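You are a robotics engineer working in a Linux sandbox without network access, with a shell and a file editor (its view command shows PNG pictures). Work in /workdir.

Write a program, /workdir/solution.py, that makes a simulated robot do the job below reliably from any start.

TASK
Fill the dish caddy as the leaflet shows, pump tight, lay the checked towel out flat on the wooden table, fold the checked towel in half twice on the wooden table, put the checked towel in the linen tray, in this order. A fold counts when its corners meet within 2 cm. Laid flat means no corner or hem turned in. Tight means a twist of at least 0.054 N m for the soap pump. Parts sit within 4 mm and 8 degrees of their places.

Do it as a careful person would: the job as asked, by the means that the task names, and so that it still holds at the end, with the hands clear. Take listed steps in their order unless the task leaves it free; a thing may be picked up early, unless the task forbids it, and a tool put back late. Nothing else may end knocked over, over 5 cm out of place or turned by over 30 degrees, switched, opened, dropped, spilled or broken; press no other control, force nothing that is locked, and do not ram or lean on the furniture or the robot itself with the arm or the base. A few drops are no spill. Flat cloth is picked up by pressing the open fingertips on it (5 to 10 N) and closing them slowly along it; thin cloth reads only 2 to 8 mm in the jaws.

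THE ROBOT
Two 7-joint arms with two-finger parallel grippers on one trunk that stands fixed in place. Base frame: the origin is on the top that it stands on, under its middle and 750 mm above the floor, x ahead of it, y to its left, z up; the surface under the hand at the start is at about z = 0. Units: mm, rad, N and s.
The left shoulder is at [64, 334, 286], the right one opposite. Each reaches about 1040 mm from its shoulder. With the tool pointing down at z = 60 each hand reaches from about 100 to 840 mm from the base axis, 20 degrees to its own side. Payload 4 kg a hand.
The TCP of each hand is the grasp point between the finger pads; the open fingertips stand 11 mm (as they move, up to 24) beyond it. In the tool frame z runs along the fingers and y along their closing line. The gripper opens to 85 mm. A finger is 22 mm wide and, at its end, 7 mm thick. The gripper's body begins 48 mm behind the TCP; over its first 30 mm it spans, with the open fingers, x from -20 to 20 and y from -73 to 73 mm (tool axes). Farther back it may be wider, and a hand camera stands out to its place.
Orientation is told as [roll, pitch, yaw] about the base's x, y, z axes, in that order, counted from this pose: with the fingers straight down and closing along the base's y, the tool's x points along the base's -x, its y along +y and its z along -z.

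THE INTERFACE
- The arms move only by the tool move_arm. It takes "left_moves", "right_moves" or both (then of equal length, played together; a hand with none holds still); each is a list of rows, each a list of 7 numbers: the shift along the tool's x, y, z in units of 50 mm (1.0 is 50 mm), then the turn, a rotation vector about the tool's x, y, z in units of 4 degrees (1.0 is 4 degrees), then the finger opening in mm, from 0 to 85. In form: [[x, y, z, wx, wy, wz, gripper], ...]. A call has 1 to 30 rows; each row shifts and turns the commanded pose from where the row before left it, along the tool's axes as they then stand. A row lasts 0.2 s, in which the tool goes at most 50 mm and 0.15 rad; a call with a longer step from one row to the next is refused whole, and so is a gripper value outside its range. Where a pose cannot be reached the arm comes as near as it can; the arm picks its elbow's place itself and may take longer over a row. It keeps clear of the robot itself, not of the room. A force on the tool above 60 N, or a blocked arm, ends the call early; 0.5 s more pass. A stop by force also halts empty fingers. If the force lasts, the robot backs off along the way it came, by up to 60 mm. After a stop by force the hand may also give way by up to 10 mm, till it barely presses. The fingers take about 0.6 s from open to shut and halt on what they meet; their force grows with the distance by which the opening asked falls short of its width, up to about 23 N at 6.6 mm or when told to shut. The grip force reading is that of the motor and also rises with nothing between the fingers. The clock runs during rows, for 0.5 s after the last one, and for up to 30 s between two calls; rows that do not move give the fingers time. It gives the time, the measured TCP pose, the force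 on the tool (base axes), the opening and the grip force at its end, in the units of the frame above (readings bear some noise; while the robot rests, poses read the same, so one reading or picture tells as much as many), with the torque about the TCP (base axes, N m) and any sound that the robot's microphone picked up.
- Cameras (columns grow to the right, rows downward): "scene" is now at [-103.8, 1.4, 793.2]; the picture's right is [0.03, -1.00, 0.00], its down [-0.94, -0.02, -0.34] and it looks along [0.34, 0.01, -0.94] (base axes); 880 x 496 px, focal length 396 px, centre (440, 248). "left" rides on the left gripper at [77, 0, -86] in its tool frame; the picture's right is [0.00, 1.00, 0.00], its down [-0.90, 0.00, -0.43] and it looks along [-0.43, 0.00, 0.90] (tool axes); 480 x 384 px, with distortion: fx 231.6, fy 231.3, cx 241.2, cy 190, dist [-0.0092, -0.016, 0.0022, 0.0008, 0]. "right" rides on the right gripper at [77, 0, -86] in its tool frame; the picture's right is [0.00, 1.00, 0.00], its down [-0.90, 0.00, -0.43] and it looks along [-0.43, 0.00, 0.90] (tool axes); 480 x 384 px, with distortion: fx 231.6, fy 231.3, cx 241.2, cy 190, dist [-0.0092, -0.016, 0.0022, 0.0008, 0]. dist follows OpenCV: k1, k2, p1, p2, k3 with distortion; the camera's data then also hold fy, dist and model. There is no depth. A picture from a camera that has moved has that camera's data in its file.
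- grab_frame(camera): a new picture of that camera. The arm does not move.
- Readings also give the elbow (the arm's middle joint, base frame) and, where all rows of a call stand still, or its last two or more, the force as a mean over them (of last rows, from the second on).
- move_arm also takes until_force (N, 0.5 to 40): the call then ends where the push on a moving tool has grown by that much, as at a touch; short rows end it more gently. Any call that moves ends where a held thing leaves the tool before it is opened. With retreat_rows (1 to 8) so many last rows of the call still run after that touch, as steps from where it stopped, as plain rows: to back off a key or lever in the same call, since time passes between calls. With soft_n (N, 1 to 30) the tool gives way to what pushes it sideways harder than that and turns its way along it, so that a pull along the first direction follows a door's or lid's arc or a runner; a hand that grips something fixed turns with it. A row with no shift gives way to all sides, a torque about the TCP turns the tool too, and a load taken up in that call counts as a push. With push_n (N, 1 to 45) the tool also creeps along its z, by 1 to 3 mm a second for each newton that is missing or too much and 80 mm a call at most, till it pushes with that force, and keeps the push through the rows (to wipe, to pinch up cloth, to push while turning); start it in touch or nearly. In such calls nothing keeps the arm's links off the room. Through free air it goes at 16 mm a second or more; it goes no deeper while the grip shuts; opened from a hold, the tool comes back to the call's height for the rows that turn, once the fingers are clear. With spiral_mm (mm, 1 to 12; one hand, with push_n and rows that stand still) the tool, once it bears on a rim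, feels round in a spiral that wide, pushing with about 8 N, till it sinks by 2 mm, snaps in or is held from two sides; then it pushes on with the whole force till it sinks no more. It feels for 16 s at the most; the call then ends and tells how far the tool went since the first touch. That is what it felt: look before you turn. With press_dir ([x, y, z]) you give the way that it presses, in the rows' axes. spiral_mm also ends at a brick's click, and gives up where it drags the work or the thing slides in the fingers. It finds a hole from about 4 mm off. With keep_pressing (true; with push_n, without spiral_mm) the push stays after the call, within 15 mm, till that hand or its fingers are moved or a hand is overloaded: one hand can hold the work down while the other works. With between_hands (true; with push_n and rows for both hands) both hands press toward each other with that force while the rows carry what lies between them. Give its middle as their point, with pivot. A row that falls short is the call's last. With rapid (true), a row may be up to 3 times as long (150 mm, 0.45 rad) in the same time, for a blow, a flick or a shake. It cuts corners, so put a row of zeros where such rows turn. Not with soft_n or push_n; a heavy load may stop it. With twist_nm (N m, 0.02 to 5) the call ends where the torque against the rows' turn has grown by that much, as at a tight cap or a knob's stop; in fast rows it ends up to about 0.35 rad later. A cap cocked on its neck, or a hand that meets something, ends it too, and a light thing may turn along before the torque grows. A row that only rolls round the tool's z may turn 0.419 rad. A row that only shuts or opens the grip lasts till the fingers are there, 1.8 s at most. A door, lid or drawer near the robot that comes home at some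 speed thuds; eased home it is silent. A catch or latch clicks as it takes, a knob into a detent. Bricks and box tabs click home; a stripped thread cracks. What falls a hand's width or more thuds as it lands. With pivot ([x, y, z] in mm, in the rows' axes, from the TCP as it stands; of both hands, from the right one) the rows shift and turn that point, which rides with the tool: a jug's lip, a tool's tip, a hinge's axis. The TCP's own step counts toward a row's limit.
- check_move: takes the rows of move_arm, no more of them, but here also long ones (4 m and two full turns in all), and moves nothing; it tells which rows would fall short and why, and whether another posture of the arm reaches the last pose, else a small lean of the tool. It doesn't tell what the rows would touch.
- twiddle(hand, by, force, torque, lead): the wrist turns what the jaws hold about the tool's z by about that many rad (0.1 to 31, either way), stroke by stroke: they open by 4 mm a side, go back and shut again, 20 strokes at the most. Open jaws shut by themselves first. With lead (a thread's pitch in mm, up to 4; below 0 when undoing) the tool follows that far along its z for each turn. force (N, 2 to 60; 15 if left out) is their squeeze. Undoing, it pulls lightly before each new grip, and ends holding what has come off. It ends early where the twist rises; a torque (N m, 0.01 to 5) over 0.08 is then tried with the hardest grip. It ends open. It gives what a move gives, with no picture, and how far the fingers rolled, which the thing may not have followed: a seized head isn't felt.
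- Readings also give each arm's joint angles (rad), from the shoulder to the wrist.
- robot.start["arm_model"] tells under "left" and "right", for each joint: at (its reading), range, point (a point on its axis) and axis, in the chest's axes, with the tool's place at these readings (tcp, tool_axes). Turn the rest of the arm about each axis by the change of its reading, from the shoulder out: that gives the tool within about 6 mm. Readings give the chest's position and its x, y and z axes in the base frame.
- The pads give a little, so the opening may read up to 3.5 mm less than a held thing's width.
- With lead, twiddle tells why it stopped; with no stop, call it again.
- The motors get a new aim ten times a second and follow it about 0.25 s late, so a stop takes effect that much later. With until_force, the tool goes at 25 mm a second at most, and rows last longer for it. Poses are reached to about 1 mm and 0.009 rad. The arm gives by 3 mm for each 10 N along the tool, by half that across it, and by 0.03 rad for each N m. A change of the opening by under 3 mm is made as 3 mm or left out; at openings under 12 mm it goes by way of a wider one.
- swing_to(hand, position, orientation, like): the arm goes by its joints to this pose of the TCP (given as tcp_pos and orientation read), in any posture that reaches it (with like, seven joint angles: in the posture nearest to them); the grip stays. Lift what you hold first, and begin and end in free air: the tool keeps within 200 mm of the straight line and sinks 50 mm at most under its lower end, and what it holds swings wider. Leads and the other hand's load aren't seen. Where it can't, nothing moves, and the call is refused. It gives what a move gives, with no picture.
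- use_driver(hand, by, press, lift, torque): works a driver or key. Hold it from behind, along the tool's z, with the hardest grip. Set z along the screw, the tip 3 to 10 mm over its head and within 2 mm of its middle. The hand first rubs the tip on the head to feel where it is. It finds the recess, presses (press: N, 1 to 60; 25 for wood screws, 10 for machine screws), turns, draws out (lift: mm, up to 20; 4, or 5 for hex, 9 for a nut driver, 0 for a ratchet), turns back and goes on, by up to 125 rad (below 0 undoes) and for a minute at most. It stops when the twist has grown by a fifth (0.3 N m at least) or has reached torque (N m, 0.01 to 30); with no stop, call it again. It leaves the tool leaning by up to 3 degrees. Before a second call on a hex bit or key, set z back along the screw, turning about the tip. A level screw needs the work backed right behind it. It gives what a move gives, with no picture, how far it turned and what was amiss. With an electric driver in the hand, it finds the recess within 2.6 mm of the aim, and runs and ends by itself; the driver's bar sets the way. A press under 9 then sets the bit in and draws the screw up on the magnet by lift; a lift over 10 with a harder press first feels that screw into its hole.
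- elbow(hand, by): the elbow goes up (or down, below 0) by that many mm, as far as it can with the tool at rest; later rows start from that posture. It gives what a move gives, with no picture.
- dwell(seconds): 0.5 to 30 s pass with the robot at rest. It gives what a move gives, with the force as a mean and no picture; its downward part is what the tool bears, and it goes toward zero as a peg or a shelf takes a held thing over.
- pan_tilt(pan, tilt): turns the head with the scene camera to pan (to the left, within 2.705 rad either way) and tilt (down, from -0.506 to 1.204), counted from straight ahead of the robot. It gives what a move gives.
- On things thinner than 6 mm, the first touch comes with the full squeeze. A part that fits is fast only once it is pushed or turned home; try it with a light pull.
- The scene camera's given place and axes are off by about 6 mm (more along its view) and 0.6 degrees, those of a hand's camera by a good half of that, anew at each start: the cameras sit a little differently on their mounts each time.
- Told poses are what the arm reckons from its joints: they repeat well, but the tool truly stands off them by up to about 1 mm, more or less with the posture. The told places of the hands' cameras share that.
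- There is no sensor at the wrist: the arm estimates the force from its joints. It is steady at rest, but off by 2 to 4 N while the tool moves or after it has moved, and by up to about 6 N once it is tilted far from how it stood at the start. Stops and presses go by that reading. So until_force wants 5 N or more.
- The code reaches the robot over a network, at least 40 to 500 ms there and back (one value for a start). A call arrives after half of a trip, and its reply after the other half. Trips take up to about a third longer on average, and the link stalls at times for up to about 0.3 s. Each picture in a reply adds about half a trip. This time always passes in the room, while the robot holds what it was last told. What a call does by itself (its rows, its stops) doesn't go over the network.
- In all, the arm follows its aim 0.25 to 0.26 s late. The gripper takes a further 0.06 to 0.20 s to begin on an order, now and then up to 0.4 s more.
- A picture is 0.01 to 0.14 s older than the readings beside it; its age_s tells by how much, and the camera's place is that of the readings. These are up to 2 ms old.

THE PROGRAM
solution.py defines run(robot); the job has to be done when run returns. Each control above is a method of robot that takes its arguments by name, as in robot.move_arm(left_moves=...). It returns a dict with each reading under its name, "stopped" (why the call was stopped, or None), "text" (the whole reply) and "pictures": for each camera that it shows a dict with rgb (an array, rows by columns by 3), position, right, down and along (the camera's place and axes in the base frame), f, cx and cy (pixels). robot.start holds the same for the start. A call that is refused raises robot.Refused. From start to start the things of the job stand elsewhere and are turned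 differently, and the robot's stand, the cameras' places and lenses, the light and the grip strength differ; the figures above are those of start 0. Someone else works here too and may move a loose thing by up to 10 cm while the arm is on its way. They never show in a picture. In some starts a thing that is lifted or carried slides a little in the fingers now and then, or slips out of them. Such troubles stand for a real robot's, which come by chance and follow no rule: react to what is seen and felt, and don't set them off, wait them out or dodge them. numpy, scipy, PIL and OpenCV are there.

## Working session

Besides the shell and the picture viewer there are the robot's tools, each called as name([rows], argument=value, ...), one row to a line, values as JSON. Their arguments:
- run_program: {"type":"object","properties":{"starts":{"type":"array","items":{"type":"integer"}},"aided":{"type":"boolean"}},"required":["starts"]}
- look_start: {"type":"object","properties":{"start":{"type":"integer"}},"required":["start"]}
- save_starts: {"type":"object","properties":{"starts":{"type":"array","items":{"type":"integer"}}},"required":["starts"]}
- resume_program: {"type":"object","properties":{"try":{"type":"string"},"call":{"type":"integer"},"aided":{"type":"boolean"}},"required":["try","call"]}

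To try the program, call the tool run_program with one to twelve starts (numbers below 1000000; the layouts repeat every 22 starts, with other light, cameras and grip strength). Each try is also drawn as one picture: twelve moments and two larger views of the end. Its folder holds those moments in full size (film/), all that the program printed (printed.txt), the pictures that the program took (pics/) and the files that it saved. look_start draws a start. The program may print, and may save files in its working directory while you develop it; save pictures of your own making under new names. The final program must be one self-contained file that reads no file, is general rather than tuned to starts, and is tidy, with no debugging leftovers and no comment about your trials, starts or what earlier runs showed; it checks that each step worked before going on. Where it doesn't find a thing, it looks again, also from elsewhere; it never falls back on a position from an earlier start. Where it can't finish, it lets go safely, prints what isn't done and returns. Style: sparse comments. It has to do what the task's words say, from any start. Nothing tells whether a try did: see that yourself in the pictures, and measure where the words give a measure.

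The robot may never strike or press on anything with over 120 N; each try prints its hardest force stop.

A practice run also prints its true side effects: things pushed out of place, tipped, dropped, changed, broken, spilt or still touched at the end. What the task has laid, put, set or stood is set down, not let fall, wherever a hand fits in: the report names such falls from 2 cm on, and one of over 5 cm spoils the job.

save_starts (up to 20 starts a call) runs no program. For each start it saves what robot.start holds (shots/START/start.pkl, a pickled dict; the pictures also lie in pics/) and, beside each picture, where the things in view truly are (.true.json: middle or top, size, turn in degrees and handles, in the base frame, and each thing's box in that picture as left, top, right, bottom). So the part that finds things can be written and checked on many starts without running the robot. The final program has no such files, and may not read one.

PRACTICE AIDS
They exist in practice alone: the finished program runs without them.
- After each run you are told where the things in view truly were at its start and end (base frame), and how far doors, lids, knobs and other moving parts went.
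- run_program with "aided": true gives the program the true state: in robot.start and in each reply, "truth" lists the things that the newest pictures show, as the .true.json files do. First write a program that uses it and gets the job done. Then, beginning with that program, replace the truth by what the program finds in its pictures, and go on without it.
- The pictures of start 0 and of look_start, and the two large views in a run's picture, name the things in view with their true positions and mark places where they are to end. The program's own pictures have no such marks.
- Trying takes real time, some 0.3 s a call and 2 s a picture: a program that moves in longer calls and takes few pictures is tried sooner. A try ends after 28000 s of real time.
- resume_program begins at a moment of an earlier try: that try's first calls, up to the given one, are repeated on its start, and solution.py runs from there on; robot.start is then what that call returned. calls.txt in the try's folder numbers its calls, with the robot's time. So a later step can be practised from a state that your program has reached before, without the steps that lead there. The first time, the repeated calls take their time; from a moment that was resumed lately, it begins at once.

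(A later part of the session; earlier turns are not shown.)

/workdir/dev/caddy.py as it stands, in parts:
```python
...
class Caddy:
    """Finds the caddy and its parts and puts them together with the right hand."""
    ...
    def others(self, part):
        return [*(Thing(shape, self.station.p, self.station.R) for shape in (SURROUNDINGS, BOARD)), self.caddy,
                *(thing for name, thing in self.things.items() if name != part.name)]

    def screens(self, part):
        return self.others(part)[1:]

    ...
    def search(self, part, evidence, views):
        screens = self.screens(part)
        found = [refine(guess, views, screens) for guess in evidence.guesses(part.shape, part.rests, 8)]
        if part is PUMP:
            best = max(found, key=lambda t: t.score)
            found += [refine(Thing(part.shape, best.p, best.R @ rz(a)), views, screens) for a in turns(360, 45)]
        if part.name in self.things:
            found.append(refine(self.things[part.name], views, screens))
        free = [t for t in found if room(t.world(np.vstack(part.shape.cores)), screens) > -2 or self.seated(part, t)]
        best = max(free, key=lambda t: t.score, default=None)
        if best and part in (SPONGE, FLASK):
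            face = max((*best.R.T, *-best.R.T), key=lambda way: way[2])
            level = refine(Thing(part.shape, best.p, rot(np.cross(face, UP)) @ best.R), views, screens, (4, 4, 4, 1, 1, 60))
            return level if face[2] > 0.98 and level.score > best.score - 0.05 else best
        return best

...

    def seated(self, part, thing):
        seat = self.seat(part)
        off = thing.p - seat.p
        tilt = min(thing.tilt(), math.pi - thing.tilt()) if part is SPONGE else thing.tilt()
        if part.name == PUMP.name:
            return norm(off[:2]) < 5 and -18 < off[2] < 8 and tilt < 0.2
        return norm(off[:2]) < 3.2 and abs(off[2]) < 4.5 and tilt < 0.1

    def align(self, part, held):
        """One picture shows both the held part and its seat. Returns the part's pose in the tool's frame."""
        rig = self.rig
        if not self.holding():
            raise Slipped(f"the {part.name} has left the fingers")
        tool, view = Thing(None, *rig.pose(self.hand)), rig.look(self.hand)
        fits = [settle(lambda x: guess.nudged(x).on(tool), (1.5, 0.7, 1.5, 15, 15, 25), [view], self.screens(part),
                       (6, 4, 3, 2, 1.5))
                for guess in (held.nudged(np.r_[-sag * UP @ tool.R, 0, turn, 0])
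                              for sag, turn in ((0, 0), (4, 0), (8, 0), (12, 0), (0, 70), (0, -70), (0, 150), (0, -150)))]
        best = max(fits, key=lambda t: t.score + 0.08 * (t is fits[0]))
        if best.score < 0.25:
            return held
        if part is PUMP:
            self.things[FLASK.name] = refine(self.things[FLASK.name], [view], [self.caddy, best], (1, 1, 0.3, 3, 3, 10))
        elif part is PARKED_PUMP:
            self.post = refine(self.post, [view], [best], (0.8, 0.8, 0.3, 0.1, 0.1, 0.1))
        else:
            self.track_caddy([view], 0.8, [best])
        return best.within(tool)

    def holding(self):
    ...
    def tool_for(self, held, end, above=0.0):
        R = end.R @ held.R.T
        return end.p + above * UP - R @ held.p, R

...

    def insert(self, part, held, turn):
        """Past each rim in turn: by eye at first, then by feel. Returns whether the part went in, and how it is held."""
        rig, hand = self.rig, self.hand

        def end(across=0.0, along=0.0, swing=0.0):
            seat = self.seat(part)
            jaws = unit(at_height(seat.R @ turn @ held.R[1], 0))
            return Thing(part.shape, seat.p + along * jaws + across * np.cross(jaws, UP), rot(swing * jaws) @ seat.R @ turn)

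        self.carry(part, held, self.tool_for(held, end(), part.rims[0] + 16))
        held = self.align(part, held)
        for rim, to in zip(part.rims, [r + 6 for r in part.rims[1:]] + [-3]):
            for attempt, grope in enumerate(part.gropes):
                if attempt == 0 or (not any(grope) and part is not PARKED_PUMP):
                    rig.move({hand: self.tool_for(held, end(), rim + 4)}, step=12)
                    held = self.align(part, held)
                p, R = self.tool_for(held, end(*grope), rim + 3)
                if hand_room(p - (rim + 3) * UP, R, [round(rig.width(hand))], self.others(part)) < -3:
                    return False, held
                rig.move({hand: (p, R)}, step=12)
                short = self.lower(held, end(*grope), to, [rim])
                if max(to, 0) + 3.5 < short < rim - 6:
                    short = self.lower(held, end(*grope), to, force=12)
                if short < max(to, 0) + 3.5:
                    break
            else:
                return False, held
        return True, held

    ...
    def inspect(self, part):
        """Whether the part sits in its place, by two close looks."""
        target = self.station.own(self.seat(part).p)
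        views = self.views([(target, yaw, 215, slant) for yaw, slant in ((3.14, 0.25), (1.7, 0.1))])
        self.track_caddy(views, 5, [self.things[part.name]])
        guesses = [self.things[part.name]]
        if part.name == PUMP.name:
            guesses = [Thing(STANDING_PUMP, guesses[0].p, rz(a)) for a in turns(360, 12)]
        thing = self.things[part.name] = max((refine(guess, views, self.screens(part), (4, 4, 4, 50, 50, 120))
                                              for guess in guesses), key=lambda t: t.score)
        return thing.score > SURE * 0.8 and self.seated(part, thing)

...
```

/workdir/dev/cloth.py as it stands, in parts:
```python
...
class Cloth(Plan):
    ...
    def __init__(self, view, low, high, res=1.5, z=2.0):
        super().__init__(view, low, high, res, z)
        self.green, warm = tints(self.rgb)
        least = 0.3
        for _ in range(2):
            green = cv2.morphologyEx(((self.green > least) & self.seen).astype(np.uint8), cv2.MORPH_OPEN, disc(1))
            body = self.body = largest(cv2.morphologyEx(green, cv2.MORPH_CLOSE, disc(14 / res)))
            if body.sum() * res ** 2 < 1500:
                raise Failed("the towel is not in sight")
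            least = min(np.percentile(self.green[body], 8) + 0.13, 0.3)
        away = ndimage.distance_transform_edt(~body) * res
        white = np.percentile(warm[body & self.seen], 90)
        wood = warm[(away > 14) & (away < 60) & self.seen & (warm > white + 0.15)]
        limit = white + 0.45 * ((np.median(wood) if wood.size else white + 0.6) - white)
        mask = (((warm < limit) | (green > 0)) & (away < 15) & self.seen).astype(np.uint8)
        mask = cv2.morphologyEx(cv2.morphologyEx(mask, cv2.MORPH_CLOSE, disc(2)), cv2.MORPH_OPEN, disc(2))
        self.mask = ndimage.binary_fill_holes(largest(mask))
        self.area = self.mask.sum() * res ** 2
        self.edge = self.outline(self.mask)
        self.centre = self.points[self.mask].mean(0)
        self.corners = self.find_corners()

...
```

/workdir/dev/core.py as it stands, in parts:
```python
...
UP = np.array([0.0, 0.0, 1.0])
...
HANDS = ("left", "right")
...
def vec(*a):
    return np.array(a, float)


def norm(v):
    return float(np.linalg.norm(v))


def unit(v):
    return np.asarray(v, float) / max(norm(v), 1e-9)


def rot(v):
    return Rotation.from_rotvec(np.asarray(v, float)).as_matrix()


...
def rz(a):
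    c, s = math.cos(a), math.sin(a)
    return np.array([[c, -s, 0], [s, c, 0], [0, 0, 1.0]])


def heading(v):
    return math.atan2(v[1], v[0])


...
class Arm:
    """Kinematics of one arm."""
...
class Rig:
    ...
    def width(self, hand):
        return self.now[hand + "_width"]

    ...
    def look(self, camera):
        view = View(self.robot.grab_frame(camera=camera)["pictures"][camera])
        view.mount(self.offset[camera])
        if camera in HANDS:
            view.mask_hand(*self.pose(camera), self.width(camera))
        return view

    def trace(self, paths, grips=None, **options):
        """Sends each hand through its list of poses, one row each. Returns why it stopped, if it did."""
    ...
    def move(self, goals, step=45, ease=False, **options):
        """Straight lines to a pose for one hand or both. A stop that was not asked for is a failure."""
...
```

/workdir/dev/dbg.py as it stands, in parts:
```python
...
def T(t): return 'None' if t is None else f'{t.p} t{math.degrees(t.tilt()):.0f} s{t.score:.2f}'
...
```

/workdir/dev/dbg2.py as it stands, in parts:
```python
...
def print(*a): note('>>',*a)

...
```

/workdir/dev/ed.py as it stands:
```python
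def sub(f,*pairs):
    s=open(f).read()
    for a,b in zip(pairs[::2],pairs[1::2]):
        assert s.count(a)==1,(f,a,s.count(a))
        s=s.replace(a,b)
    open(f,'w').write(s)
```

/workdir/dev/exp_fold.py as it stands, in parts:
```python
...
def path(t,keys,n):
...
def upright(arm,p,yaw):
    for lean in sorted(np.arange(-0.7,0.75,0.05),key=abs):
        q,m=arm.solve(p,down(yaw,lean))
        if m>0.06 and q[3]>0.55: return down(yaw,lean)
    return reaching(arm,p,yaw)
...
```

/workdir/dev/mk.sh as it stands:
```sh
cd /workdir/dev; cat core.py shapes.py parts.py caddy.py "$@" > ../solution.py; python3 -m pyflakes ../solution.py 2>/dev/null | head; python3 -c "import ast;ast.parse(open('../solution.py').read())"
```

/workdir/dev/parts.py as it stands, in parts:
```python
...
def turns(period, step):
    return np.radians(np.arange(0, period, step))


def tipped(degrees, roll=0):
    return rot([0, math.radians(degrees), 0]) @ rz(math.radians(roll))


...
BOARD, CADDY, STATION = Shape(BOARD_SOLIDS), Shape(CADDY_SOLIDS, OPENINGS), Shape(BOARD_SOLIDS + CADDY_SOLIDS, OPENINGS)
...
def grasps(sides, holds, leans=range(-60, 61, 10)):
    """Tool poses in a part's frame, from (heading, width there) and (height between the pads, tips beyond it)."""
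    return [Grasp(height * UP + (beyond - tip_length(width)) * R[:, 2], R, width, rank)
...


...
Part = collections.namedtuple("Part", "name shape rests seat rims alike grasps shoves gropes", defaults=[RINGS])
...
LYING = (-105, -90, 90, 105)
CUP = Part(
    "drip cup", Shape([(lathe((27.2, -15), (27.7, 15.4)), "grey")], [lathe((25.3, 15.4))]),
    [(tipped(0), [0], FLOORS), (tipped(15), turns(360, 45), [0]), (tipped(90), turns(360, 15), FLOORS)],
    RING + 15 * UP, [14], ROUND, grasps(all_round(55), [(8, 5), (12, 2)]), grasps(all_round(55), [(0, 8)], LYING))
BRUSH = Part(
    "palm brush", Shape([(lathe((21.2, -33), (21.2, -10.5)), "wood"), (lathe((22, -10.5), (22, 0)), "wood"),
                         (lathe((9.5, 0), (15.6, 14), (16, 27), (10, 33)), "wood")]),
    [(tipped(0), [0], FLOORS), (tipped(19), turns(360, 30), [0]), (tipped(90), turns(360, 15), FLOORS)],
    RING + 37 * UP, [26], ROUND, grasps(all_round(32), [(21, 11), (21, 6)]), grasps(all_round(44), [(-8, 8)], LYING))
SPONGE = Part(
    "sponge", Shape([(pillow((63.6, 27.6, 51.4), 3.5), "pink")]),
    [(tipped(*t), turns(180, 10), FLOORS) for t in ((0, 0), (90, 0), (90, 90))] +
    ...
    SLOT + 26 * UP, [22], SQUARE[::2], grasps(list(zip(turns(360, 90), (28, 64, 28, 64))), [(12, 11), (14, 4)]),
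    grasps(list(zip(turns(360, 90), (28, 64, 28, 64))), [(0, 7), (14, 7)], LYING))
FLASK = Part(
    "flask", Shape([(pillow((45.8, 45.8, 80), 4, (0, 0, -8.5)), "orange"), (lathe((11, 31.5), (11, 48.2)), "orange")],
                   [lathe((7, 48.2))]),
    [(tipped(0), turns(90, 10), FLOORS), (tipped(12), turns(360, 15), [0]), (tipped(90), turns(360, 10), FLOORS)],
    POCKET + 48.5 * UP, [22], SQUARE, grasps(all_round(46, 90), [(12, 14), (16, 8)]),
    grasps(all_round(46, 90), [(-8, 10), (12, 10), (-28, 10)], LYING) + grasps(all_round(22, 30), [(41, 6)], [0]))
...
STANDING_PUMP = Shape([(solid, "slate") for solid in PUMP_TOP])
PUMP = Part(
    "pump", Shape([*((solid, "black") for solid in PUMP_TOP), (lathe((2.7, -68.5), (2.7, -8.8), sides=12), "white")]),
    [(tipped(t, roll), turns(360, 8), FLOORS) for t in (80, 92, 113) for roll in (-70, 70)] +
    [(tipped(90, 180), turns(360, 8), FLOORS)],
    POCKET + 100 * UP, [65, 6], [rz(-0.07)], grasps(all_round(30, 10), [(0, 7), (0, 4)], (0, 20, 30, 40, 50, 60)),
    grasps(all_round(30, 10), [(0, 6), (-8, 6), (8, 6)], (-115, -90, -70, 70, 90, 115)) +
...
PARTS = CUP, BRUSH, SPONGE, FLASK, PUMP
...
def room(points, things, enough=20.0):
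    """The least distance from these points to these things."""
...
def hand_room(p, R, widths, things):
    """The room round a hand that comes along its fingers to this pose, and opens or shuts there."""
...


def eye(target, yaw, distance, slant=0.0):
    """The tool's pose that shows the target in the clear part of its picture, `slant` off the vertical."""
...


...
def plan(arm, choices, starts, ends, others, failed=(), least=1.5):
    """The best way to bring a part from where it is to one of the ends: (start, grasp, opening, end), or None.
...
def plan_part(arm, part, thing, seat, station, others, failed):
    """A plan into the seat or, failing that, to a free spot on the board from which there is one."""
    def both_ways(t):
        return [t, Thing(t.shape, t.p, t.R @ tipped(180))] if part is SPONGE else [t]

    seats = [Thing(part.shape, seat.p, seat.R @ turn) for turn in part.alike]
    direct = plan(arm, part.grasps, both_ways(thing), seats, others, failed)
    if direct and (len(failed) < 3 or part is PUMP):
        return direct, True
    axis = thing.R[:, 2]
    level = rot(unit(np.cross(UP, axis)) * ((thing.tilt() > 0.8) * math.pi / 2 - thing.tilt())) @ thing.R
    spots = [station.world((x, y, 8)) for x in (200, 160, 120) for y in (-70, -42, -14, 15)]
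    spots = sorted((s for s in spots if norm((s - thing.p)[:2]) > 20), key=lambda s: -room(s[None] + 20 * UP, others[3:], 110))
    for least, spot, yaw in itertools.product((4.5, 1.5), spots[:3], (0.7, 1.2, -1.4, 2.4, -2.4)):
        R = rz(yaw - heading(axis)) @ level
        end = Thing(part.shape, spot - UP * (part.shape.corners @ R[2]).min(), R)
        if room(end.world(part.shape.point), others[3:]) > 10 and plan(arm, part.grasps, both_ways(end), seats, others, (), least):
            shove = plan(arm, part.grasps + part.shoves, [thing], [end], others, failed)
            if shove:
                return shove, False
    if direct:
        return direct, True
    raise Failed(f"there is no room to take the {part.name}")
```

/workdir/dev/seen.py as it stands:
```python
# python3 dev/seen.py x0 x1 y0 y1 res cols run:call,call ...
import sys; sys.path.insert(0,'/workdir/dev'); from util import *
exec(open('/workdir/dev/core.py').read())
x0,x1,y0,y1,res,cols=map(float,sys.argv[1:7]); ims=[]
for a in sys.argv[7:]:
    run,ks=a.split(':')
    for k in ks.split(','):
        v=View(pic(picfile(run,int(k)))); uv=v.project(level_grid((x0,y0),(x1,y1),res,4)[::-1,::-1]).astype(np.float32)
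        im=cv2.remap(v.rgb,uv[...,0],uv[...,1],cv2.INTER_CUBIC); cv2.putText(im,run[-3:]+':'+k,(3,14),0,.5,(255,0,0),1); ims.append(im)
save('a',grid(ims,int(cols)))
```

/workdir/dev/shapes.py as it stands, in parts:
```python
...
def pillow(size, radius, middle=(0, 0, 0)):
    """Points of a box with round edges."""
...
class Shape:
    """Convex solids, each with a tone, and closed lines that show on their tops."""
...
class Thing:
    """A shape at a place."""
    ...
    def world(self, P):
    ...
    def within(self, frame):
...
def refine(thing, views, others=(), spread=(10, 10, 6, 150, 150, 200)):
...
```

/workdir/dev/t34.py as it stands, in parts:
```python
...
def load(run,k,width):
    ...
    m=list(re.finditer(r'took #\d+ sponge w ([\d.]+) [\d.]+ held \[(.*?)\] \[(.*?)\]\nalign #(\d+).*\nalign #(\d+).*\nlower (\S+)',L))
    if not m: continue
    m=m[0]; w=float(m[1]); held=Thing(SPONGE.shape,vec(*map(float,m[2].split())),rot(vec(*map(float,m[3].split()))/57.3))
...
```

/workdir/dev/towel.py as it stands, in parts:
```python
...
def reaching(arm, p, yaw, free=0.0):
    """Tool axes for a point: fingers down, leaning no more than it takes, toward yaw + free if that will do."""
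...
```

View /workdir/out/a.png

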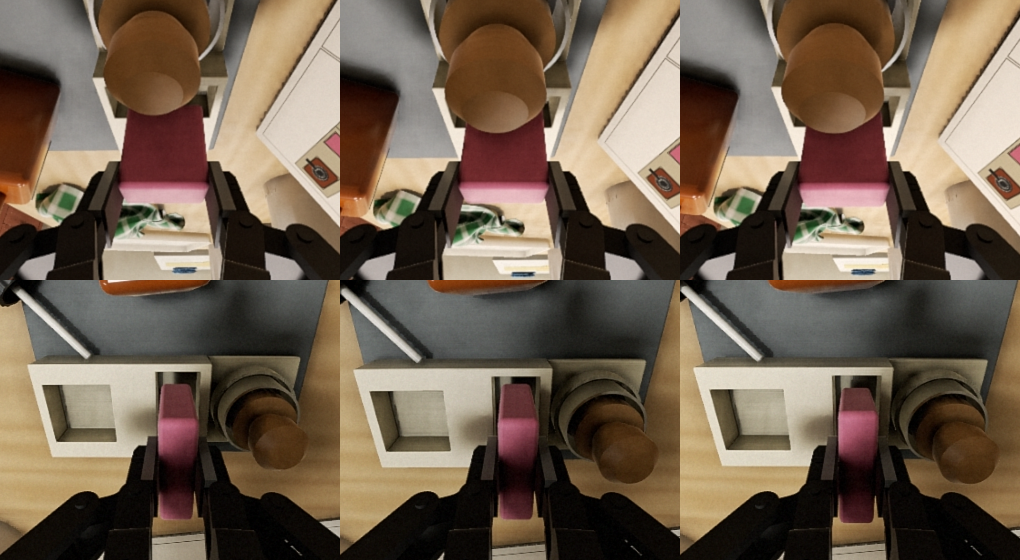

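```bash
cd /workdir; sed -i "s/    if not m: continue/    if not m or not os.path.exists(d+'\/calls.txt'): continue/" dev/t34.py; python3 dev/t34.py 0; ls runs/101_start9 | head; ls runs/101_start9/pics | wc -l
```

```text
101_start1 110 w 44.8 lower 1.7 s0.59 [-0.3  0.  -0. ] [ 0.  -0.1 -0. ] [0.59, 0.2, 0.23, 0.19, 0.28, 0.33, 0.28, 0.11]
101_start1 112 w 44.8 lower 1.7 s0.59 [-0.3  0.  -0. ] [-0. -0.  0.] [0.59, 0.18, 0.31, 0.37, 0.28, 0.31, 0.27, 0.08]
101_start15 92 w 18.8 lower 22.2 s0.39 [0.  0.1 0. ] [-0.  -0.   0.1] [0.39, 0.31, 0.26, 0.3, 0.37, 0.33, 0.24, 0.24]
101_start15 94 w 18.8 lower 22.2 s0.40 [0.1 0.2 0.2] [-0.   0.   0.3] [0.4, 0.31, 0.25, 0.26, 0.39, 0.36, 0.24, 0.25]
101_start17 90 w 44.0 lower 21.0 s0.55 [-0.2 -0.   0.1] [0.  3.9 0. ] [0.38, 0.33, 0.14, 0.14, 0.55, 0.22, 0.29, 0.02]
101_start17 92 w 44.0 lower 21.0 s0.51 [-0.1  0.   0.1] [ 0.   3.9 -0. ] [0.42, 0.19, 0.16, 0.34, 0.51, 0.22, 0.29, 0.1]
101_start2 111 w 18.9 lower 7.5 s0.36 [0. 0. 8.] [-0.  0. -0.] [0.27, 0.3, 0.36, 0.34, 0.31, 0.27, 0.34, 0.31]
101_start2 113 w 18.9 lower 7.5 s0.44 [ 0.4 -0.  12.1] [ 0.  -0.1 -0.1] [0.33, 0.31, 0.37, 0.44, 0.32, 0.28, 0.41, 0.33]
101_start21 117 w 44.4 lower 24.7 s0.36 [-0.1  0.1 -0. ] [-0.  -8.6  0.2] [0.21, 0.33, 0.19, 0.3, 0.18, 0.23, 0.27, 0.36]
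101_start21 119 w 44.4 lower 24.7 s0.37 [1.5 0.  3.2] [-0.   0.   0.1] [0.2, 0.37, 0.17, 0.28, 0.21, 0.24, 0.3, 0.36]
log.txt
pics
printed.txt
solution.py
314
```

```bash
cd /workdir/dev; cp parts.py parts_v2.py; cp caddy.py caddy_v2.py; cp towel.py towel_v7.py; cp cloth.py cloth_v3.py; cat > /tmp/e.py <<'E'
from ed import sub
sub('parts.py','''SPONGE = Part(
    "sponge", Shape([(pillow((63.6, 27.6, 51.4), 3.5), "pink")]),''','''SPONGE_SIZE = vec(63.6, 27.6, 51.4)
SPONGE = Part(
    "sponge", Shape([(pillow(SPONGE_SIZE, 3.5), "pink")]),''',
'''    grasps(list(zip(turns(360, 90), (28, 64, 28, 64))), [(0, 7), (14, 7)], LYING))''',
'''    grasps(list(zip(turns(360, 90), (28, 64, 28, 64))), [(0, 7), (14, 7)], LYING), [(0, 0), (0, 0)])''',
'''    direct = plan(arm, part.grasps, both_ways(thing), seats, others, failed)
    if direct and (len(failed) < 3 or part is PUMP):
        return direct, True
    axis = thing.R[:, 2]
    level = rot(unit(np.cross(UP, axis)) * ((thing.tilt() > 0.8) * math.pi / 2 - thing.tilt())) @ thing.R
''','''    direct = plan(arm, part.grasps, both_ways(thing), seats, others, failed)
    # Gripped at a slant, the sponge shifts in the jaws; it is first stood upright.
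    slanted = direct and part is SPONGE and direct[1].R[2, 2] > -0.9
    if direct and not slanted and (len(failed) < 3 or part is PUMP):
        return direct, True
    axis = thing.R[:, 2]
    level = rz(-heading(axis)) @ rot(unit(np.cross(UP, axis)) * (round(thing.tilt() / (math.pi / 2)) * math.pi / 2 - thing.tilt())) @ thing.R
    rests = [np.eye(3), level] if part is SPONGE else [level]
''',
'''    for least, spot, yaw in itertools.product((4.5, 1.5), spots[:3], (0.7, 1.2, -1.4, 2.4, -2.4)):
        R = rz(yaw - heading(axis)) @ level
''','''    for rest, least, spot, yaw in itertools.product(rests, (4.5, 1.5), spots[:3], (0.7, 1.2, -1.4, 2.4, -2.4)):
        R = rz(yaw) @ rest
''',
'''part.grasps + part.shoves, [thing], [end]''','''part.grasps + part.shoves, both_ways(thing), [end]''')
sub('caddy.py',
'''        if part.name in self.things:
            found.append(refine(self.things[part.name], views, screens))
        free = [t for t in found if room(t.world(np.vstack(part.shape.cores)), screens) > -2 or self.seated(part, t)]
''','''        if part.name in self.things:
            found += [refine(guess, views, screens) for guess in [self.things[part.name], *self.jams(part)]]
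        free = [t for t in found if room(t.world(np.vstack(part.shape.cores)), screens) > -2 or
                norm(t.p - self.seat(part).p) < 30]
''',
'''    def seated(self, part, thing):''','''    def jams(self, part):
        """Ways in which a part may stick askew in its seat."""
        seat = self.seat(part)
        return [Thing(part.shape, seat.p + rise * UP + 30 * tilt * way, rot(tilt * np.cross(UP, way)) @ seat.R)
                for rise, tilt in ((9, 0.17), (14, 0.35)) for way in (*seat.R.T[:2], *-seat.R.T[:2])]

    def seated(self, part, thing):''',
'''        tool, view = Thing(None, *rig.pose(self.hand)), rig.look(self.hand)
''','''        tool, view = Thing(None, *rig.pose(self.hand)), rig.look(self.hand)
        if part is SPONGE:
            size = np.where(np.abs(held.R[1]) > 0.7, rig.width(self.hand), SPONGE_SIZE)
            held = Thing(Shape([(pillow(size, 3.5), "pink")]), held.p, held.R)
''',
'''        best = max(fits, key=lambda t: t.score + 0.08 * (t is fits[0]))
        if best.score < 0.25:
            return held
''','''        best = max(fits, key=lambda t: t.score + 0.08 * (t is fits[0]))
        if best.score < 0.25:
            return Thing(part.shape, held.p, held.R)
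''',
'''        return best.within(tool)
''','''        return Thing(part.shape, best.p, best.R).within(tool)
''',
'''    def insert(self, part, held, turn):''','''    def dip(self, held, end):
        """Brings the sponge's lower edges into the slot one after the other: caught on the rim, it would turn in the jaws."""
        rig, rim = self.rig, SPONGE.rims[0]
        across = unit(np.cross(end.R @ held.R[1], UP))
        half = np.abs(across @ end.R) @ SPONGE_SIZE / 2

        def pose(way, inset, height, tilt):
            edge = half * way - SPONGE_SIZE[2] / 2 * UP
            R = rot(tilt * 4 / half * np.cross(UP, way))
            return self.tool_for(held, Thing(None, end.p + edge - inset * way - R @ edge, R @ end.R), rim + height)

        way = max((across, -across), key=lambda way: 3 * way @ self.caddy.R[:, 1] +
                  min(hand_room(*pose(way, -2, -6, 1), [round(rig.width(self.hand))], self.others(SPONGE)), 6))
        stops = (4, 4, 1), (4, 0, 1), (4, -3, 1), (4, -6, 1), (1, -6, 1), (-1, -6, 1), (-2, -6, 0.75), (-2, -6, 0.5)
        rig.move({self.hand: pose(way, *stops[0])}, step=8)
        rig.trace({self.hand: [pose(way, *stop) for stop in (*stops, (-2, -6, 0.25), (-2, -6, 0), (-1, -8, 0), (0, -10, 0))]})

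    def insert(self, part, held, turn):''',
'''                rig.move({hand: (p, R)}, step=12)
                short =''','''                rig.move({hand: (p, R)}, step=12)
                if part is SPONGE:
                    self.dip(held, end())
                short =''',
'''        guesses = [self.things[part.name]]
        if part.name == PUMP.name:
            guesses = [Thing(STANDING_PUMP, guesses[0].p, rz(a)) for a in turns(360, 12)]
''','''        guesses = [self.things[part.name], *self.jams(part)]
        if part.name == PUMP.name:
            guesses = [Thing(STANDING_PUMP, guesses[0].p, rz(a)) for a in turns(360, 12)]
''')
E
python3 /tmp/e.py 2>&1 || (cp /tmp/e.py e_tmp.py; python3 e_tmp.py); cat > t35.py <<'E'
exec(open('/workdir/dev/t34.py').read().split("if __name__")[0])
for run in ('101_start21','101_start15','101_start1','101_start2','101_start17'):
    L=open(f'/workdir/runs/{run}/log.txt').read(); G=[int(l.split()[0]) for l in open(f'/workdir/runs/{run}/calls.txt') if 'grab_frame' in l]
    c=Caddy.__new__(Caddy); c.things={}
    for m in re.finditer(r'inspect #(\d+) (drip cup|palm brush|sponge|flask) (\w+) \[(.*?)\] t\d+ s(\S+) .* caddy \[(.*?)\] (\S+)',L):
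        part=next(p for p in PARTS if p.name==m[2]); k=int(m[1]); views=[load(run,g,85)[0] for g in [g for g in G if g<=k+1][-2:]]
        c.station=c.caddy=Thing(CADDY,vec(*map(float,m[6].split())),rz(math.radians(float(m[7]))))
        t0=time.time(); first=Thing(part.shape,vec(*map(float,m[4].split())))
        F=[refine(g,views,c.screens(part),(4,4,4,50,50,120)) for g in [first,*c.jams(part)]]; b=max(F,key=lambda t:t.score); c.things[part.name]=b
        print(run,m[2],m[3],m[5],'->',c.seated(part,b),b.p-c.seat(part).p,'t%.0f'%math.degrees(b.tilt()),[round(f.score,2) for f in F],'%.1fs'%(time.time()-t0))
E
python3 t35.py
```

```text
Traceback (most recent call last):
  File "/tmp/e.py", line 1, in <module>
    from ed import sub
ModuleNotFoundError: No module named 'ed'
101_start21 drip cup True 0.53 -> True [-0.1 -1.   1.5] t0 [0.54, 0.41, 0.25, 0.27, 0.27, 0.25, 0.17, 0.24, 0.24] 0.2s
101_start21 palm brush True 0.58 -> True [ 0.8 -0.2  1.7] t0 [0.58, 0.37, 0.25, 0.35, 0.22, 0.23, 0.19, 0.18, 0.17] 0.3s
101_start21 sponge False 0.34 -> False [ 0.9 -6.8  9.1] t10 [0.34, 0.22, 0.12, 0.2, 0.38, 0.1, 0.12, 0.1, 0.19] 0.2s
101_start15 drip cup True 0.55 -> True [-0.5 -0.2  0.7] t0 [0.56, 0.42, 0.26, 0.33, 0.37, 0.27, 0.2, 0.3, 0.29] 0.2s
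101_start15 palm brush True 0.62 -> True [-0.7 -0.2  1.2] t1 [0.63, 0.38, 0.29, 0.36, 0.32, 0.23, 0.24, 0.22, 0.25] 0.3s
101_start15 sponge True 0.32 -> False [ 2.6  0.5 11.4] t10 [0.37, 0.47, 0.16, 0.35, 0.28, 0.41, 0.14, 0.3, 0.12] 0.2s
101_start15 flask True 0.47 -> True [-0.8 -0.3  1.1] t0 [0.48, 0.35, 0.2, 0.32, 0.21, 0.19, 0.1, 0.17, 0.17] 0.4s
101_start1 drip cup True 0.63 -> True [-0.7  0.2  1.6] t0 [0.63, 0.41, 0.29, 0.29, 0.39, 0.28, 0.21, 0.29, 0.31] 0.2s
101_start1 palm brush True 0.65 -> True [-0.5  0.   2. ] t0 [0.65, 0.32, 0.36, 0.37, 0.32, 0.28, 0.23, 0.21, 0.25] 0.3s
101_start1 sponge True 0.61 -> True [0.2 1.  2.8] t0 [0.61, 0.52, 0.17, 0.47, 0.34, 0.32, 0.24, 0.36, 0.18] 0.2s
101_start1 flask True 0.50 -> True [ 0.6 -0.8  1.3] t0 [0.49, 0.31, 0.2, 0.33, 0.22, 0.19, 0.1, 0.15, 0.16] 0.3s
101_start2 drip cup True 0.63 -> True [0.3 0.6 1.6] t0 [0.63, 0.4, 0.28, 0.31, 0.31, 0.24, 0.21, 0.26, 0.27] 0.2s
101_start2 palm brush True 0.60 -> True [ 1.5 -0.   1.8] t0 [0.6, 0.33, 0.34, 0.24, 0.29, 0.24, 0.18, 0.16, 0.2] 0.2s
101_start2 sponge True 0.44 -> True [1.2 1.2 1.6] t0 [0.51, 0.35, 0.11, 0.36, 0.29, 0.27, 0.19, 0.24, 0.15] 0.2s
101_start2 flask True 0.51 -> True [-0.9  0.5  1.1] t0 [0.51, 0.28, 0.14, 0.27, 0.14, 0.16, 0.08, 0.16, 0.12] 0.3s
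101_start17 drip cup True 0.55 -> True [ 0.4 -0.6  1.8] t0 [0.55, 0.33, 0.24, 0.25, 0.33, 0.23, 0.16, 0.22, 0.25] 0.2s
101_start17 palm brush True 0.52 -> True [-0.4  0.1  0.8] t0 [0.52, 0.29, 0.28, 0.34, 0.34, 0.23, 0.19, 0.16, 0.19] 0.3s
101_start17 sponge True 0.53 -> True [-0.9 -0.3  1.7] t0 [0.54, 0.34, 0.13, 0.33, 0.31, 0.18, 0.15, 0.26, 0.16] 0.2s
101_start17 flask True 0.48 -> True [-0.  -0.5 -0.3] t0 [0.48, 0.22, 0.17, 0.2, 0.19, 0.14, 0.08, 0.12, 0.13] 0.4s
```

```bash
cd /workdir/dev; rm -f e_tmp.py; cat > e_.py <<'E'
from ed import sub
sub('caddy.py','((9, 0.17), (14, 0.35))','((9, 0.17), (11, 0.27), (14, 0.37))',
'''        thing = self.things[part.name] = max((refine(guess, views, self.screens(part), (4, 4, 4, 50, 50, 120))
                                              for guess in guesses), key=lambda t: t.score)
''','''        for _ in range(2):
            thing = max((refine(guess, views, self.screens(part), (4, 4, 4, 50, 50, 120)) for guess in guesses),
                        key=lambda t: t.score)
            guesses, self.things[part.name] = [thing], thing
''')
E
python3 e_.py; ls ../shots | tr '\n' ' '; python3 - <<'E'
import json
for s in range(22):
    import glob
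    f=[g for g in glob.glob('/workdir/shots/*') if int(g.split('/')[-1])%22==s]
    T={}
    for g in glob.glob(f[0]+'/pics/*.true.json'):
        d=json.load(open(g)); d=d if isinstance(d,list) else d.get('things',d)
        for t in d: T[t['name']]=t
    if s==9: print(T['sponge'] if 'sponge' in T else list(T))
    t=[v for k,v in T.items() if 'sponge' in k]
    print(s,[(x.get('centre'),x.get('size')) for x in t])
E
```

```text
0 1 10 11 12 13 14 15 16 17 18 19 2 20 21 22 23 24 25 26 27 28 29 3 30 31 32 33 34 35 36 37 38 39 4 5 6 7 8 9 0 [([353.0, -680.0, 32.0], [28.0, 64.0, 52.0])]
1 [([444.0, -470.0, 34.0], [28.0, 64.0, 52.0])]
2 [([404.0, -658.0, 34.0], [28.0, 64.0, 52.0])]
3 [([383.0, -666.0, 34.0], [28.0, 64.0, 52.0])]
4 [([387.0, -635.0, 34.0], [28.0, 64.0, 52.0])]
5 [([348.0, -629.0, 34.0], [28.0, 64.0, 52.0])]
6 [([396.0, -588.0, 34.0], [28.0, 64.0, 52.0])]
7 [([387.0, -635.0, 34.0], [28.0, 64.0, 52.0])]
8 [([374.0, -631.0, 34.0], [28.0, 64.0, 52.0])]
['drip cup', 'palm brush', 'dish sponge', 'soap flask', 'soap pump', 'checked towel', 'wooden table', 'towel tray', 'caddy board', 'dish caddy', 'linen tray']
9 [([375.0, -708.0, 14.0], [28.0, 64.0, 52.0])]
10 [([389.0, -654.0, 34.0], [28.0, 64.0, 52.0])]
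11 [([404.0, -515.0, 34.0], [28.0, 64.0, 52.0])]
12 [([513.0, -440.0, 33.0], [28.0, 64.0, 52.0])]
13 [([503.0, -409.0, 14.0], [28.0, 64.0, 52.0])]
14 [([405.0, -669.0, 34.0], [28.0, 64.0, 52.0])]
15 [([391.0, -649.0, 34.0], [28.0, 64.0, 52.0])]
16 [([417.0, -603.0, 34.0], [28.0, 64.0, 52.0])]
17 [([378.0, -647.0, 34.0], [28.0, 64.0, 52.0])]
18 [([377.0, -540.0, 34.0], [28.0, 64.0, 52.0])]
19 [([421.0, -676.0, 33.0], [28.0, 64.0, 52.0])]
20 [([346.0, -664.0, 34.0], [28.0, 64.0, 52.0])]
21 [([383.0, -712.0, 14.0], [28.0, 64.0, 52.0])]
```

```bash
cd /workdir/dev; python3 - <<'E'
import json,glob
T={}
for g in glob.glob('/workdir/shots/9/pics/*.true.json'):
    d=json.load(open(g)); d=d if isinstance(d,list) else d.get('things',d)
    for t in d: T[t['name']]=t
for k in ('towel tray','linen tray','checked towel'): print({a:b for a,b in T[k].items() if a!='box'})
E
grep -m5 found ../runs/101_start9/log.txt;grep -m5 found ../runs/101_start21/log.txt; cat > t36.py <<'E'
exec(open('/workdir/dev/t34.py').read().split("if __name__")[0])
S=pickle.load(open('/workdir/shots/0/start.pkl','rb')); arm=Arm(S['arm_model']['right'],np.array(S['chest position']))
for sp,fl in (((375,-708,14),(350,-560)),((383,-712,14),(345,-600)),((503,-409,14),(400,-600))):
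  for yaw in (0.2,1,1.8,2.6):
    c=Caddy.__new__(Caddy); c.station=c.caddy=Thing(CADDY,(260,-560,0))
    c.things={'drip cup':c.seat(CUP),'palm brush':c.seat(BRUSH),'flask':Thing(FLASK.shape,(*fl,56))}
    t=Thing(SPONGE.shape,sp,rz(yaw)@tipped(90,90)); t0=time.time(); out=[]
    for n in range(4):
        try: (start,g,op,end),direct=plan_part(arm,SPONGE,t,c.seat(SPONGE),c.station,c.others(SPONGE),[])
        except Failed as e: out.append(str(e)); break
        out.append(f'lean{math.degrees(math.acos(-g.R[2,2])):.0f} w{g.width} -> {end.p} t{math.degrees(end.tilt()):.0f}'); t=end
        if direct: break
    print(sp,yaw,out,'%.1fs'%(time.time()-t0))
E
python3 t36.py
```

```text
{'name': 'towel tray', 'top': [318.0, 59.0, 4.0], 'size': [222.0, 302.0], 'yaw': 84.0}
{'name': 'linen tray', 'centre': [318.0, 59.0, 14.0], 'size': [230.0, 310.0, 28.0], 'yaw': 84.0, 'tilt': 0, 'foot_top_z': [0.0, 28.0]}
{'name': 'checked towel', 'centre': [378.0, -246.0, 20.0], 'corners': [[480.0, -335.0, 2.0], [239.0, -121.0, 9.0], [239.0, -154.0, 2.0], [424.0, -376.0, 1.0]], 'top_z': 58.0, 'own_corners': [[416.0, -331.0, 1.0], [472.0, -251.0, 10.0], [243.0, -187.0, 1.0], [254.0, -187.0, 5.0]], 'lies_open': 0.22}
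found flask [ 502.  -528.5   56.3] t0 s0.61
found sponge [ 374.1 -707.1   14.8] t93 s0.75
found pump [ 439.2 -534.7   22.6] t91 s0.71
found drip cup [ 455.8 -679.3   20.9] t13 s0.64
found palm brush [ 503.  -450.3   40.2] t0 s0.62
found flask [ 363.6 -545.2   56.5] t0 s0.60
found sponge [ 381.8 -712.2   15. ] t93 s0.72
found pump [ 516.1 -474.    23.4] t90 s0.62
found drip cup [ 496.1 -633.4   23.2] t1 s0.65
found palm brush [ 515.6 -540.2   41.5] t0 s0.60
(375, -708, 14) 0.2 ['lean60 w64 -> [ 460.  -602.    33.7] t0', 'lean0 w28 -> [ 260.  -564.3   40. ] t0'] 4.1s
(375, -708, 14) 1 ['lean90 w64 -> [ 460.  -630.    21.8] t90', 'lean30 w64 -> [ 460.  -602.    33.7] t0', 'lean0 w28 -> [ 260.  -564.3   40. ] t0'] 13.7s
(375, -708, 14) 1.8 ['lean60 w64 -> [ 460.  -602.    33.7] t0', 'lean0 w28 -> [ 260.  -564.3   40. ] t0'] 3.4s
(375, -708, 14) 2.6 ['lean60 w64 -> [ 460.  -602.    33.7] t0', 'lean0 w28 -> [ 260.  -564.3   40. ] t0'] 3.9s
(383, -712, 14) 0.2 ['lean50 w64 -> [ 460.  -630.    33.7] t0', 'lean0 w28 -> [ 260.  -564.3   40. ] t0'] 3.9s
(383, -712, 14) 1 ['lean90 w64 -> [ 460.  -545.    21.8] t90', 'lean30 w64 -> [ 460.  -630.    33.7] t0', 'lean0 w28 -> [ 260.  -564.3   40. ] t0'] 13.5s
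(383, -712, 14) 1.8 ['lean90 w64 -> [ 460.  -545.    21.8] t90', 'lean30 w64 -> [ 460.  -630.    33.7] t0', 'lean0 w28 -> [ 260.  -564.3   40. ] t0'] 13.7s
(383, -712, 14) 2.6 ['lean90 w64 -> [ 460.  -545.    21.8] t90', 'lean30 w64 -> [ 460.  -630.    33.7] t0', 'lean0 w28 -> [ 260.  -564.3   40. ] t0'] 14.4s
(503, -409, 14) 0.2 ['lean60 w64 -> [ 460.  -545.    21.8] t90', 'lean40 w64 -> [ 460.  -630.    33.7] t0', 'lean0 w64 -> [ 260.  -564.3   40. ] t0'] 12.9s
(503, -409, 14) 1 ['lean40 w64 -> [ 460.  -545.    33.7] t0', 'lean0 w64 -> [ 260.  -564.3   40. ] t0'] 1.7s
(503, -409, 14) 1.8 ['lean40 w64 -> [ 460.  -545.    33.7] t0', 'lean0 w64 -> [ 260.  -564.3   40. ] t0'] 1.5s
(503, -409, 14) 2.6 ['lean90 w64 -> [ 460.  -545.    21.8] t90', 'lean40 w64 -> [ 460.  -630.    33.7] t0', 'lean0 w64 -> [ 260.  -564.3   40. ] t0'] 12.0s
```

```bash
cd /workdir; grep -E "see #|in tray|loose|rect" runs/101_start15/log.txt | tail -14 | cut -c1-230; python3 dev/seen.py 240 520 20 290 0.6 2 101_start15:701 && cp out/a.png out/b.png && python3 dev/seen.py 340 610 -160 110 0.6 2 101_start15:678 && python3 -c "
import cv2,numpy as np
a,b=cv2.imread('out/a.png'),cv2.imread('out/b.png')
cv2.imwrite('out/a.png',np.hstack([a[:450,:450],b[:450,:450]]))"
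```

```text
rect (246.0, 164.0) [-1.7  5.9  1.3  2.6] stray 3.3
loose flaws [] [False False False False]
see #668 t1354 a0.26 [[427, -118], [606, -126], [602, 127], [433, 125]] TRUE [[433, -115, 1], [431, -113, 7], [423, -110, 6], [430, -119, 3]] 0.25 21.0 GAPS [7, 12, 5, 9, 7, 12]
in tray [213.4 495.3   2. ] [3.  5.5]
rect (246.0, 164.0) [-3.5 10.   0.9  4. ] stray 2.4
loose flaws [] [False False False False]
see #678 t1375 a0.26 [[426, -118], [606, -126], [602, 126], [433, 126]] TRUE [[433, -115, 1], [431, -113, 7], [423, -110, 6], [430, -119, 3]] 0.25 21.0 GAPS [7, 12, 5, 9, 7, 12]
in tray [229.2 383.7   2. ] [3.  5.5]
rect (246.0, 164.0) [-3.6 10.3  0.4  4. ] stray 2.7
loose flaws [] [False False False False]
see #701 t1439 a0.33 [[226, 176]] TRUE [[475, 165, 5], [483, 180, 11], [475, 163, 12], [479, 163, 10]] 0.26 19.0 GAPS [18, 7, 7, 19, 17, 4]
in tray [129.6  97.3   2. ] [ 5.3 12.8]
see #711 t1461 a0.33 [[484, 241], [212, 260]] TRUE [[443, 62, 5], [452, 77, 11], [443, 60, 12], [447, 61, 10]] 0.26 19.0 GAPS [18, 7, 6, 19, 17, 5]
in tray [132.1  91.7   2. ] [5.6 4.9]
```

View /workdir/out/a.png

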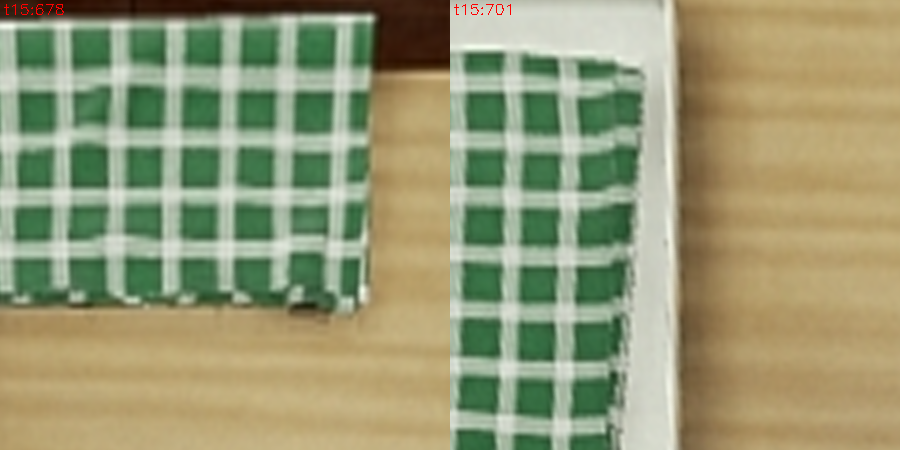

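```bash
cd /workdir; grep -E "^(pinch|>> [a-z_]+ #|  MISS|see)" runs/101_start2/log.txt | sed -n '/#472/,/#593/p' | cut -c1-150; grep -E "^(pinch|>> [a-z_]+ #|  MISS|see)" runs/101_start1/log.txt | sed -n '/#377/,/#447/p' | cut -c1-150; cd dev; cat > t37.py <<'E'
import sys,pickle; sys.path.insert(0,'/workdir/dev'); from util import *
exec(''.join(open('/workdir/dev/'+f+'.py').read() for f in 'core shapes parts caddy cloth towel'.split()))
S=pickle.load(open('/workdir/shots/0/start.pkl','rb')); A={h:Arm(S['arm_model'][h],np.array(S['chest position'])) for h in HANDS}
for h,p in (('right',(215,-295)),('right',(200,-260)),('right',(240,-295)),('left',(215,205)),('left',(215,255)),('left',(545,205)),('right',(545,-295)),('right',(205,-85)),('left',(535,-85)),('right',(260,-110)),('left',(215,-295))):
    R=reaching(A[h],vec(*p,26),0.5); print(h,p,R[:,2].round(2))
E
python3 t37.py
```

```text
see #472 t1048 a0.27 [[438, -117], [429, 134], [261, 129]] TRUE [[261, -115, 1], [277, -107, 17], [262, -108, 4], [265, -120, 4]] 0.27 20.0 GAPS [24, 
>> draw_out #472
pinch #479 r[418. -98.] y315 w3.3/21.2
see #488 t1098 a0.23 [[241, -48], [424, -74]] TRUE [[296, 62, 1], [390, 128, 12], [348, 111, 1], [311, 79, 1]] 0.22 44.0 GAPS [23, 47, 49]
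>> draw_out #488
  MISS [0.0]
pinch #499 r[265. -33.] y33 w39.9/0.0
see #504 t1142 a0.23 [[233, -52], [412, -77]] TRUE [[296, 63, 1], [388, 127, 14], [348, 111, 1], [311, 79, 1]] 0.22 39.0 GAPS [22, 45, 49]
>> draw_out #504
pinch #513 r[257. -37.] y34 w2.7/20.7
see #523 t1200 a0.21 [[238, -7], [394, -55]] TRUE [[392, -55, 1], [317, 43, 1], [388, 61, 1], [401, -39, 1]] 0.21 54.0 GAPS [18]
>> draw_out #523
pinch #530 l[258.  12.] y223 w3.6/20.9
see #539 t1238 a0.18 [] TRUE [[373, -229, 1], [337, -229, 1], [394, -184, 16], [368, -218, 1]] 0.18 60.0 GAPS [36, 52, 12, 33, 45]
>> draw_out #539
pinch #546 r[ 298. -105.] y-89 w2.4/21.4
see #555 t1285 a0.23 [[408, -136]] TRUE [[394, -121, 9], [336, -53, 31], [250, 85, 5], [356, -102, 24]] 0.22 58.0 GAPS [45, 53]
>> draw_out #555
pinch #562 r[ 400. -109.] y106 w3.9/20.7
see #571 t1330 a0.38 [] TRUE [[302, 206, 31], [350, 33, 1], [495, -261, 13], [324, -222, 10]] 0.36 52.0
>> spread #571
pinch #578 l[297. 197.] y-71 w3.3/17.6 r[ 344. -186.] y82 w2.4/20.3
see #583 t1365 a0.64 [] TRUE [[323, 171, 53], [507, 178, 16], [593, -279, -31], [302, -294, 29]] 0.71 54.0
see #585 t1367 a0.69 [[578, -283]] TRUE [[283, 169, 53], [467, 177, 16], [576, -281, 3], [262, -293, 30]] 0.74 53.0
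see #587 t1370 a0.62 [] TRUE [[243, 168, 52], [426, 176, 16], [537, -282, 3], [223, -291, 32]] 0.73 52.0
see #593 t1380 a0.76 [[242, -283], [535, -284]] TRUE [[249, 159, 46], [426, 176, 16], [535, -282, 3], [211, -277, 22]] 0.74 46.0
see #377 t772 a0.27 [[443, -107], [423, 140], [255, 134]] TRUE [[262, -107, 1], [286, -104, 14], [267, -106, 3], [273, -110, 2]] 0.26 22.0 GAPS [27, 5
>> draw_out #377
pinch #384 r[423. -88.] y316 w3.2/21.4
see #393 t822 a0.19 [[247, -55], [419, -59]] TRUE [[294, 76, 1], [391, 77, 29], [326, 110, 1], [297, 102, 1]] 0.2 50.0 GAPS [47, 26, 30]
>> draw_out #393
pinch #400 r[270. -39.] y215 w2.8/21.8
see #409 t864 a0.21 [[471, 39]] TRUE [[324, -90, 1], [387, -50, 11], [321, -71, 6], [342, -77, 1]] 0.21 53.0 GAPS [20, 22, 69, 53, 22]
>> draw_out #409
pinch #416 l[444.  36.] y-174 w3.2/2.0
see #425 t907 a0.42 [[484, 23], [343, 173]] TRUE [[385, -198, 1], [315, -226, 1], [429, 89, 7], [339, 169, 14]] 0.42 40.0
>> spread #425
pinch #432 l[328. 140.] y121 w2.4/21.3 r[ 312. -284.] y79 w2.8/21.8
see #437 t940 a0.49 [[583, 16]] TRUE [[463, -209, 1], [357, -278, 1], [583, 17, 0], [327, 209, 14]] 0.52 47.0
see #439 t942 a0.49 [[541, 16]] TRUE [[420, -210, 1], [321, -285, 1], [543, 17, 1], [285, 207, 14]] 0.52 50.0
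see #447 t958 a0.59 [[538, 20], [245, 182]] TRUE [[429, -227, 1], [318, -304, 1], [541, 22, 1], [247, 181, 10]] 0.6 35.0
right (215, -295) [-0.3  -0.16 -0.94]
right (200, -260) [-0.3  -0.16 -0.94]
right (240, -295) [-0.26 -0.14 -0.96]
left (215, 205) [-0.3  -0.16 -0.94]
left (215, 255) [-0.34 -0.19 -0.92]
left (545, 205) [ 0.  0. -1.]
right (545, -295) [ 0.  0. -1.]
right (205, -85) [ 0.  0. -1.]
left (535, -85) [ 0.  0. -1.]
right (260, -110) [ 0.  0. -1.]
left (215, -295) [ 0.  0. -1.]
```

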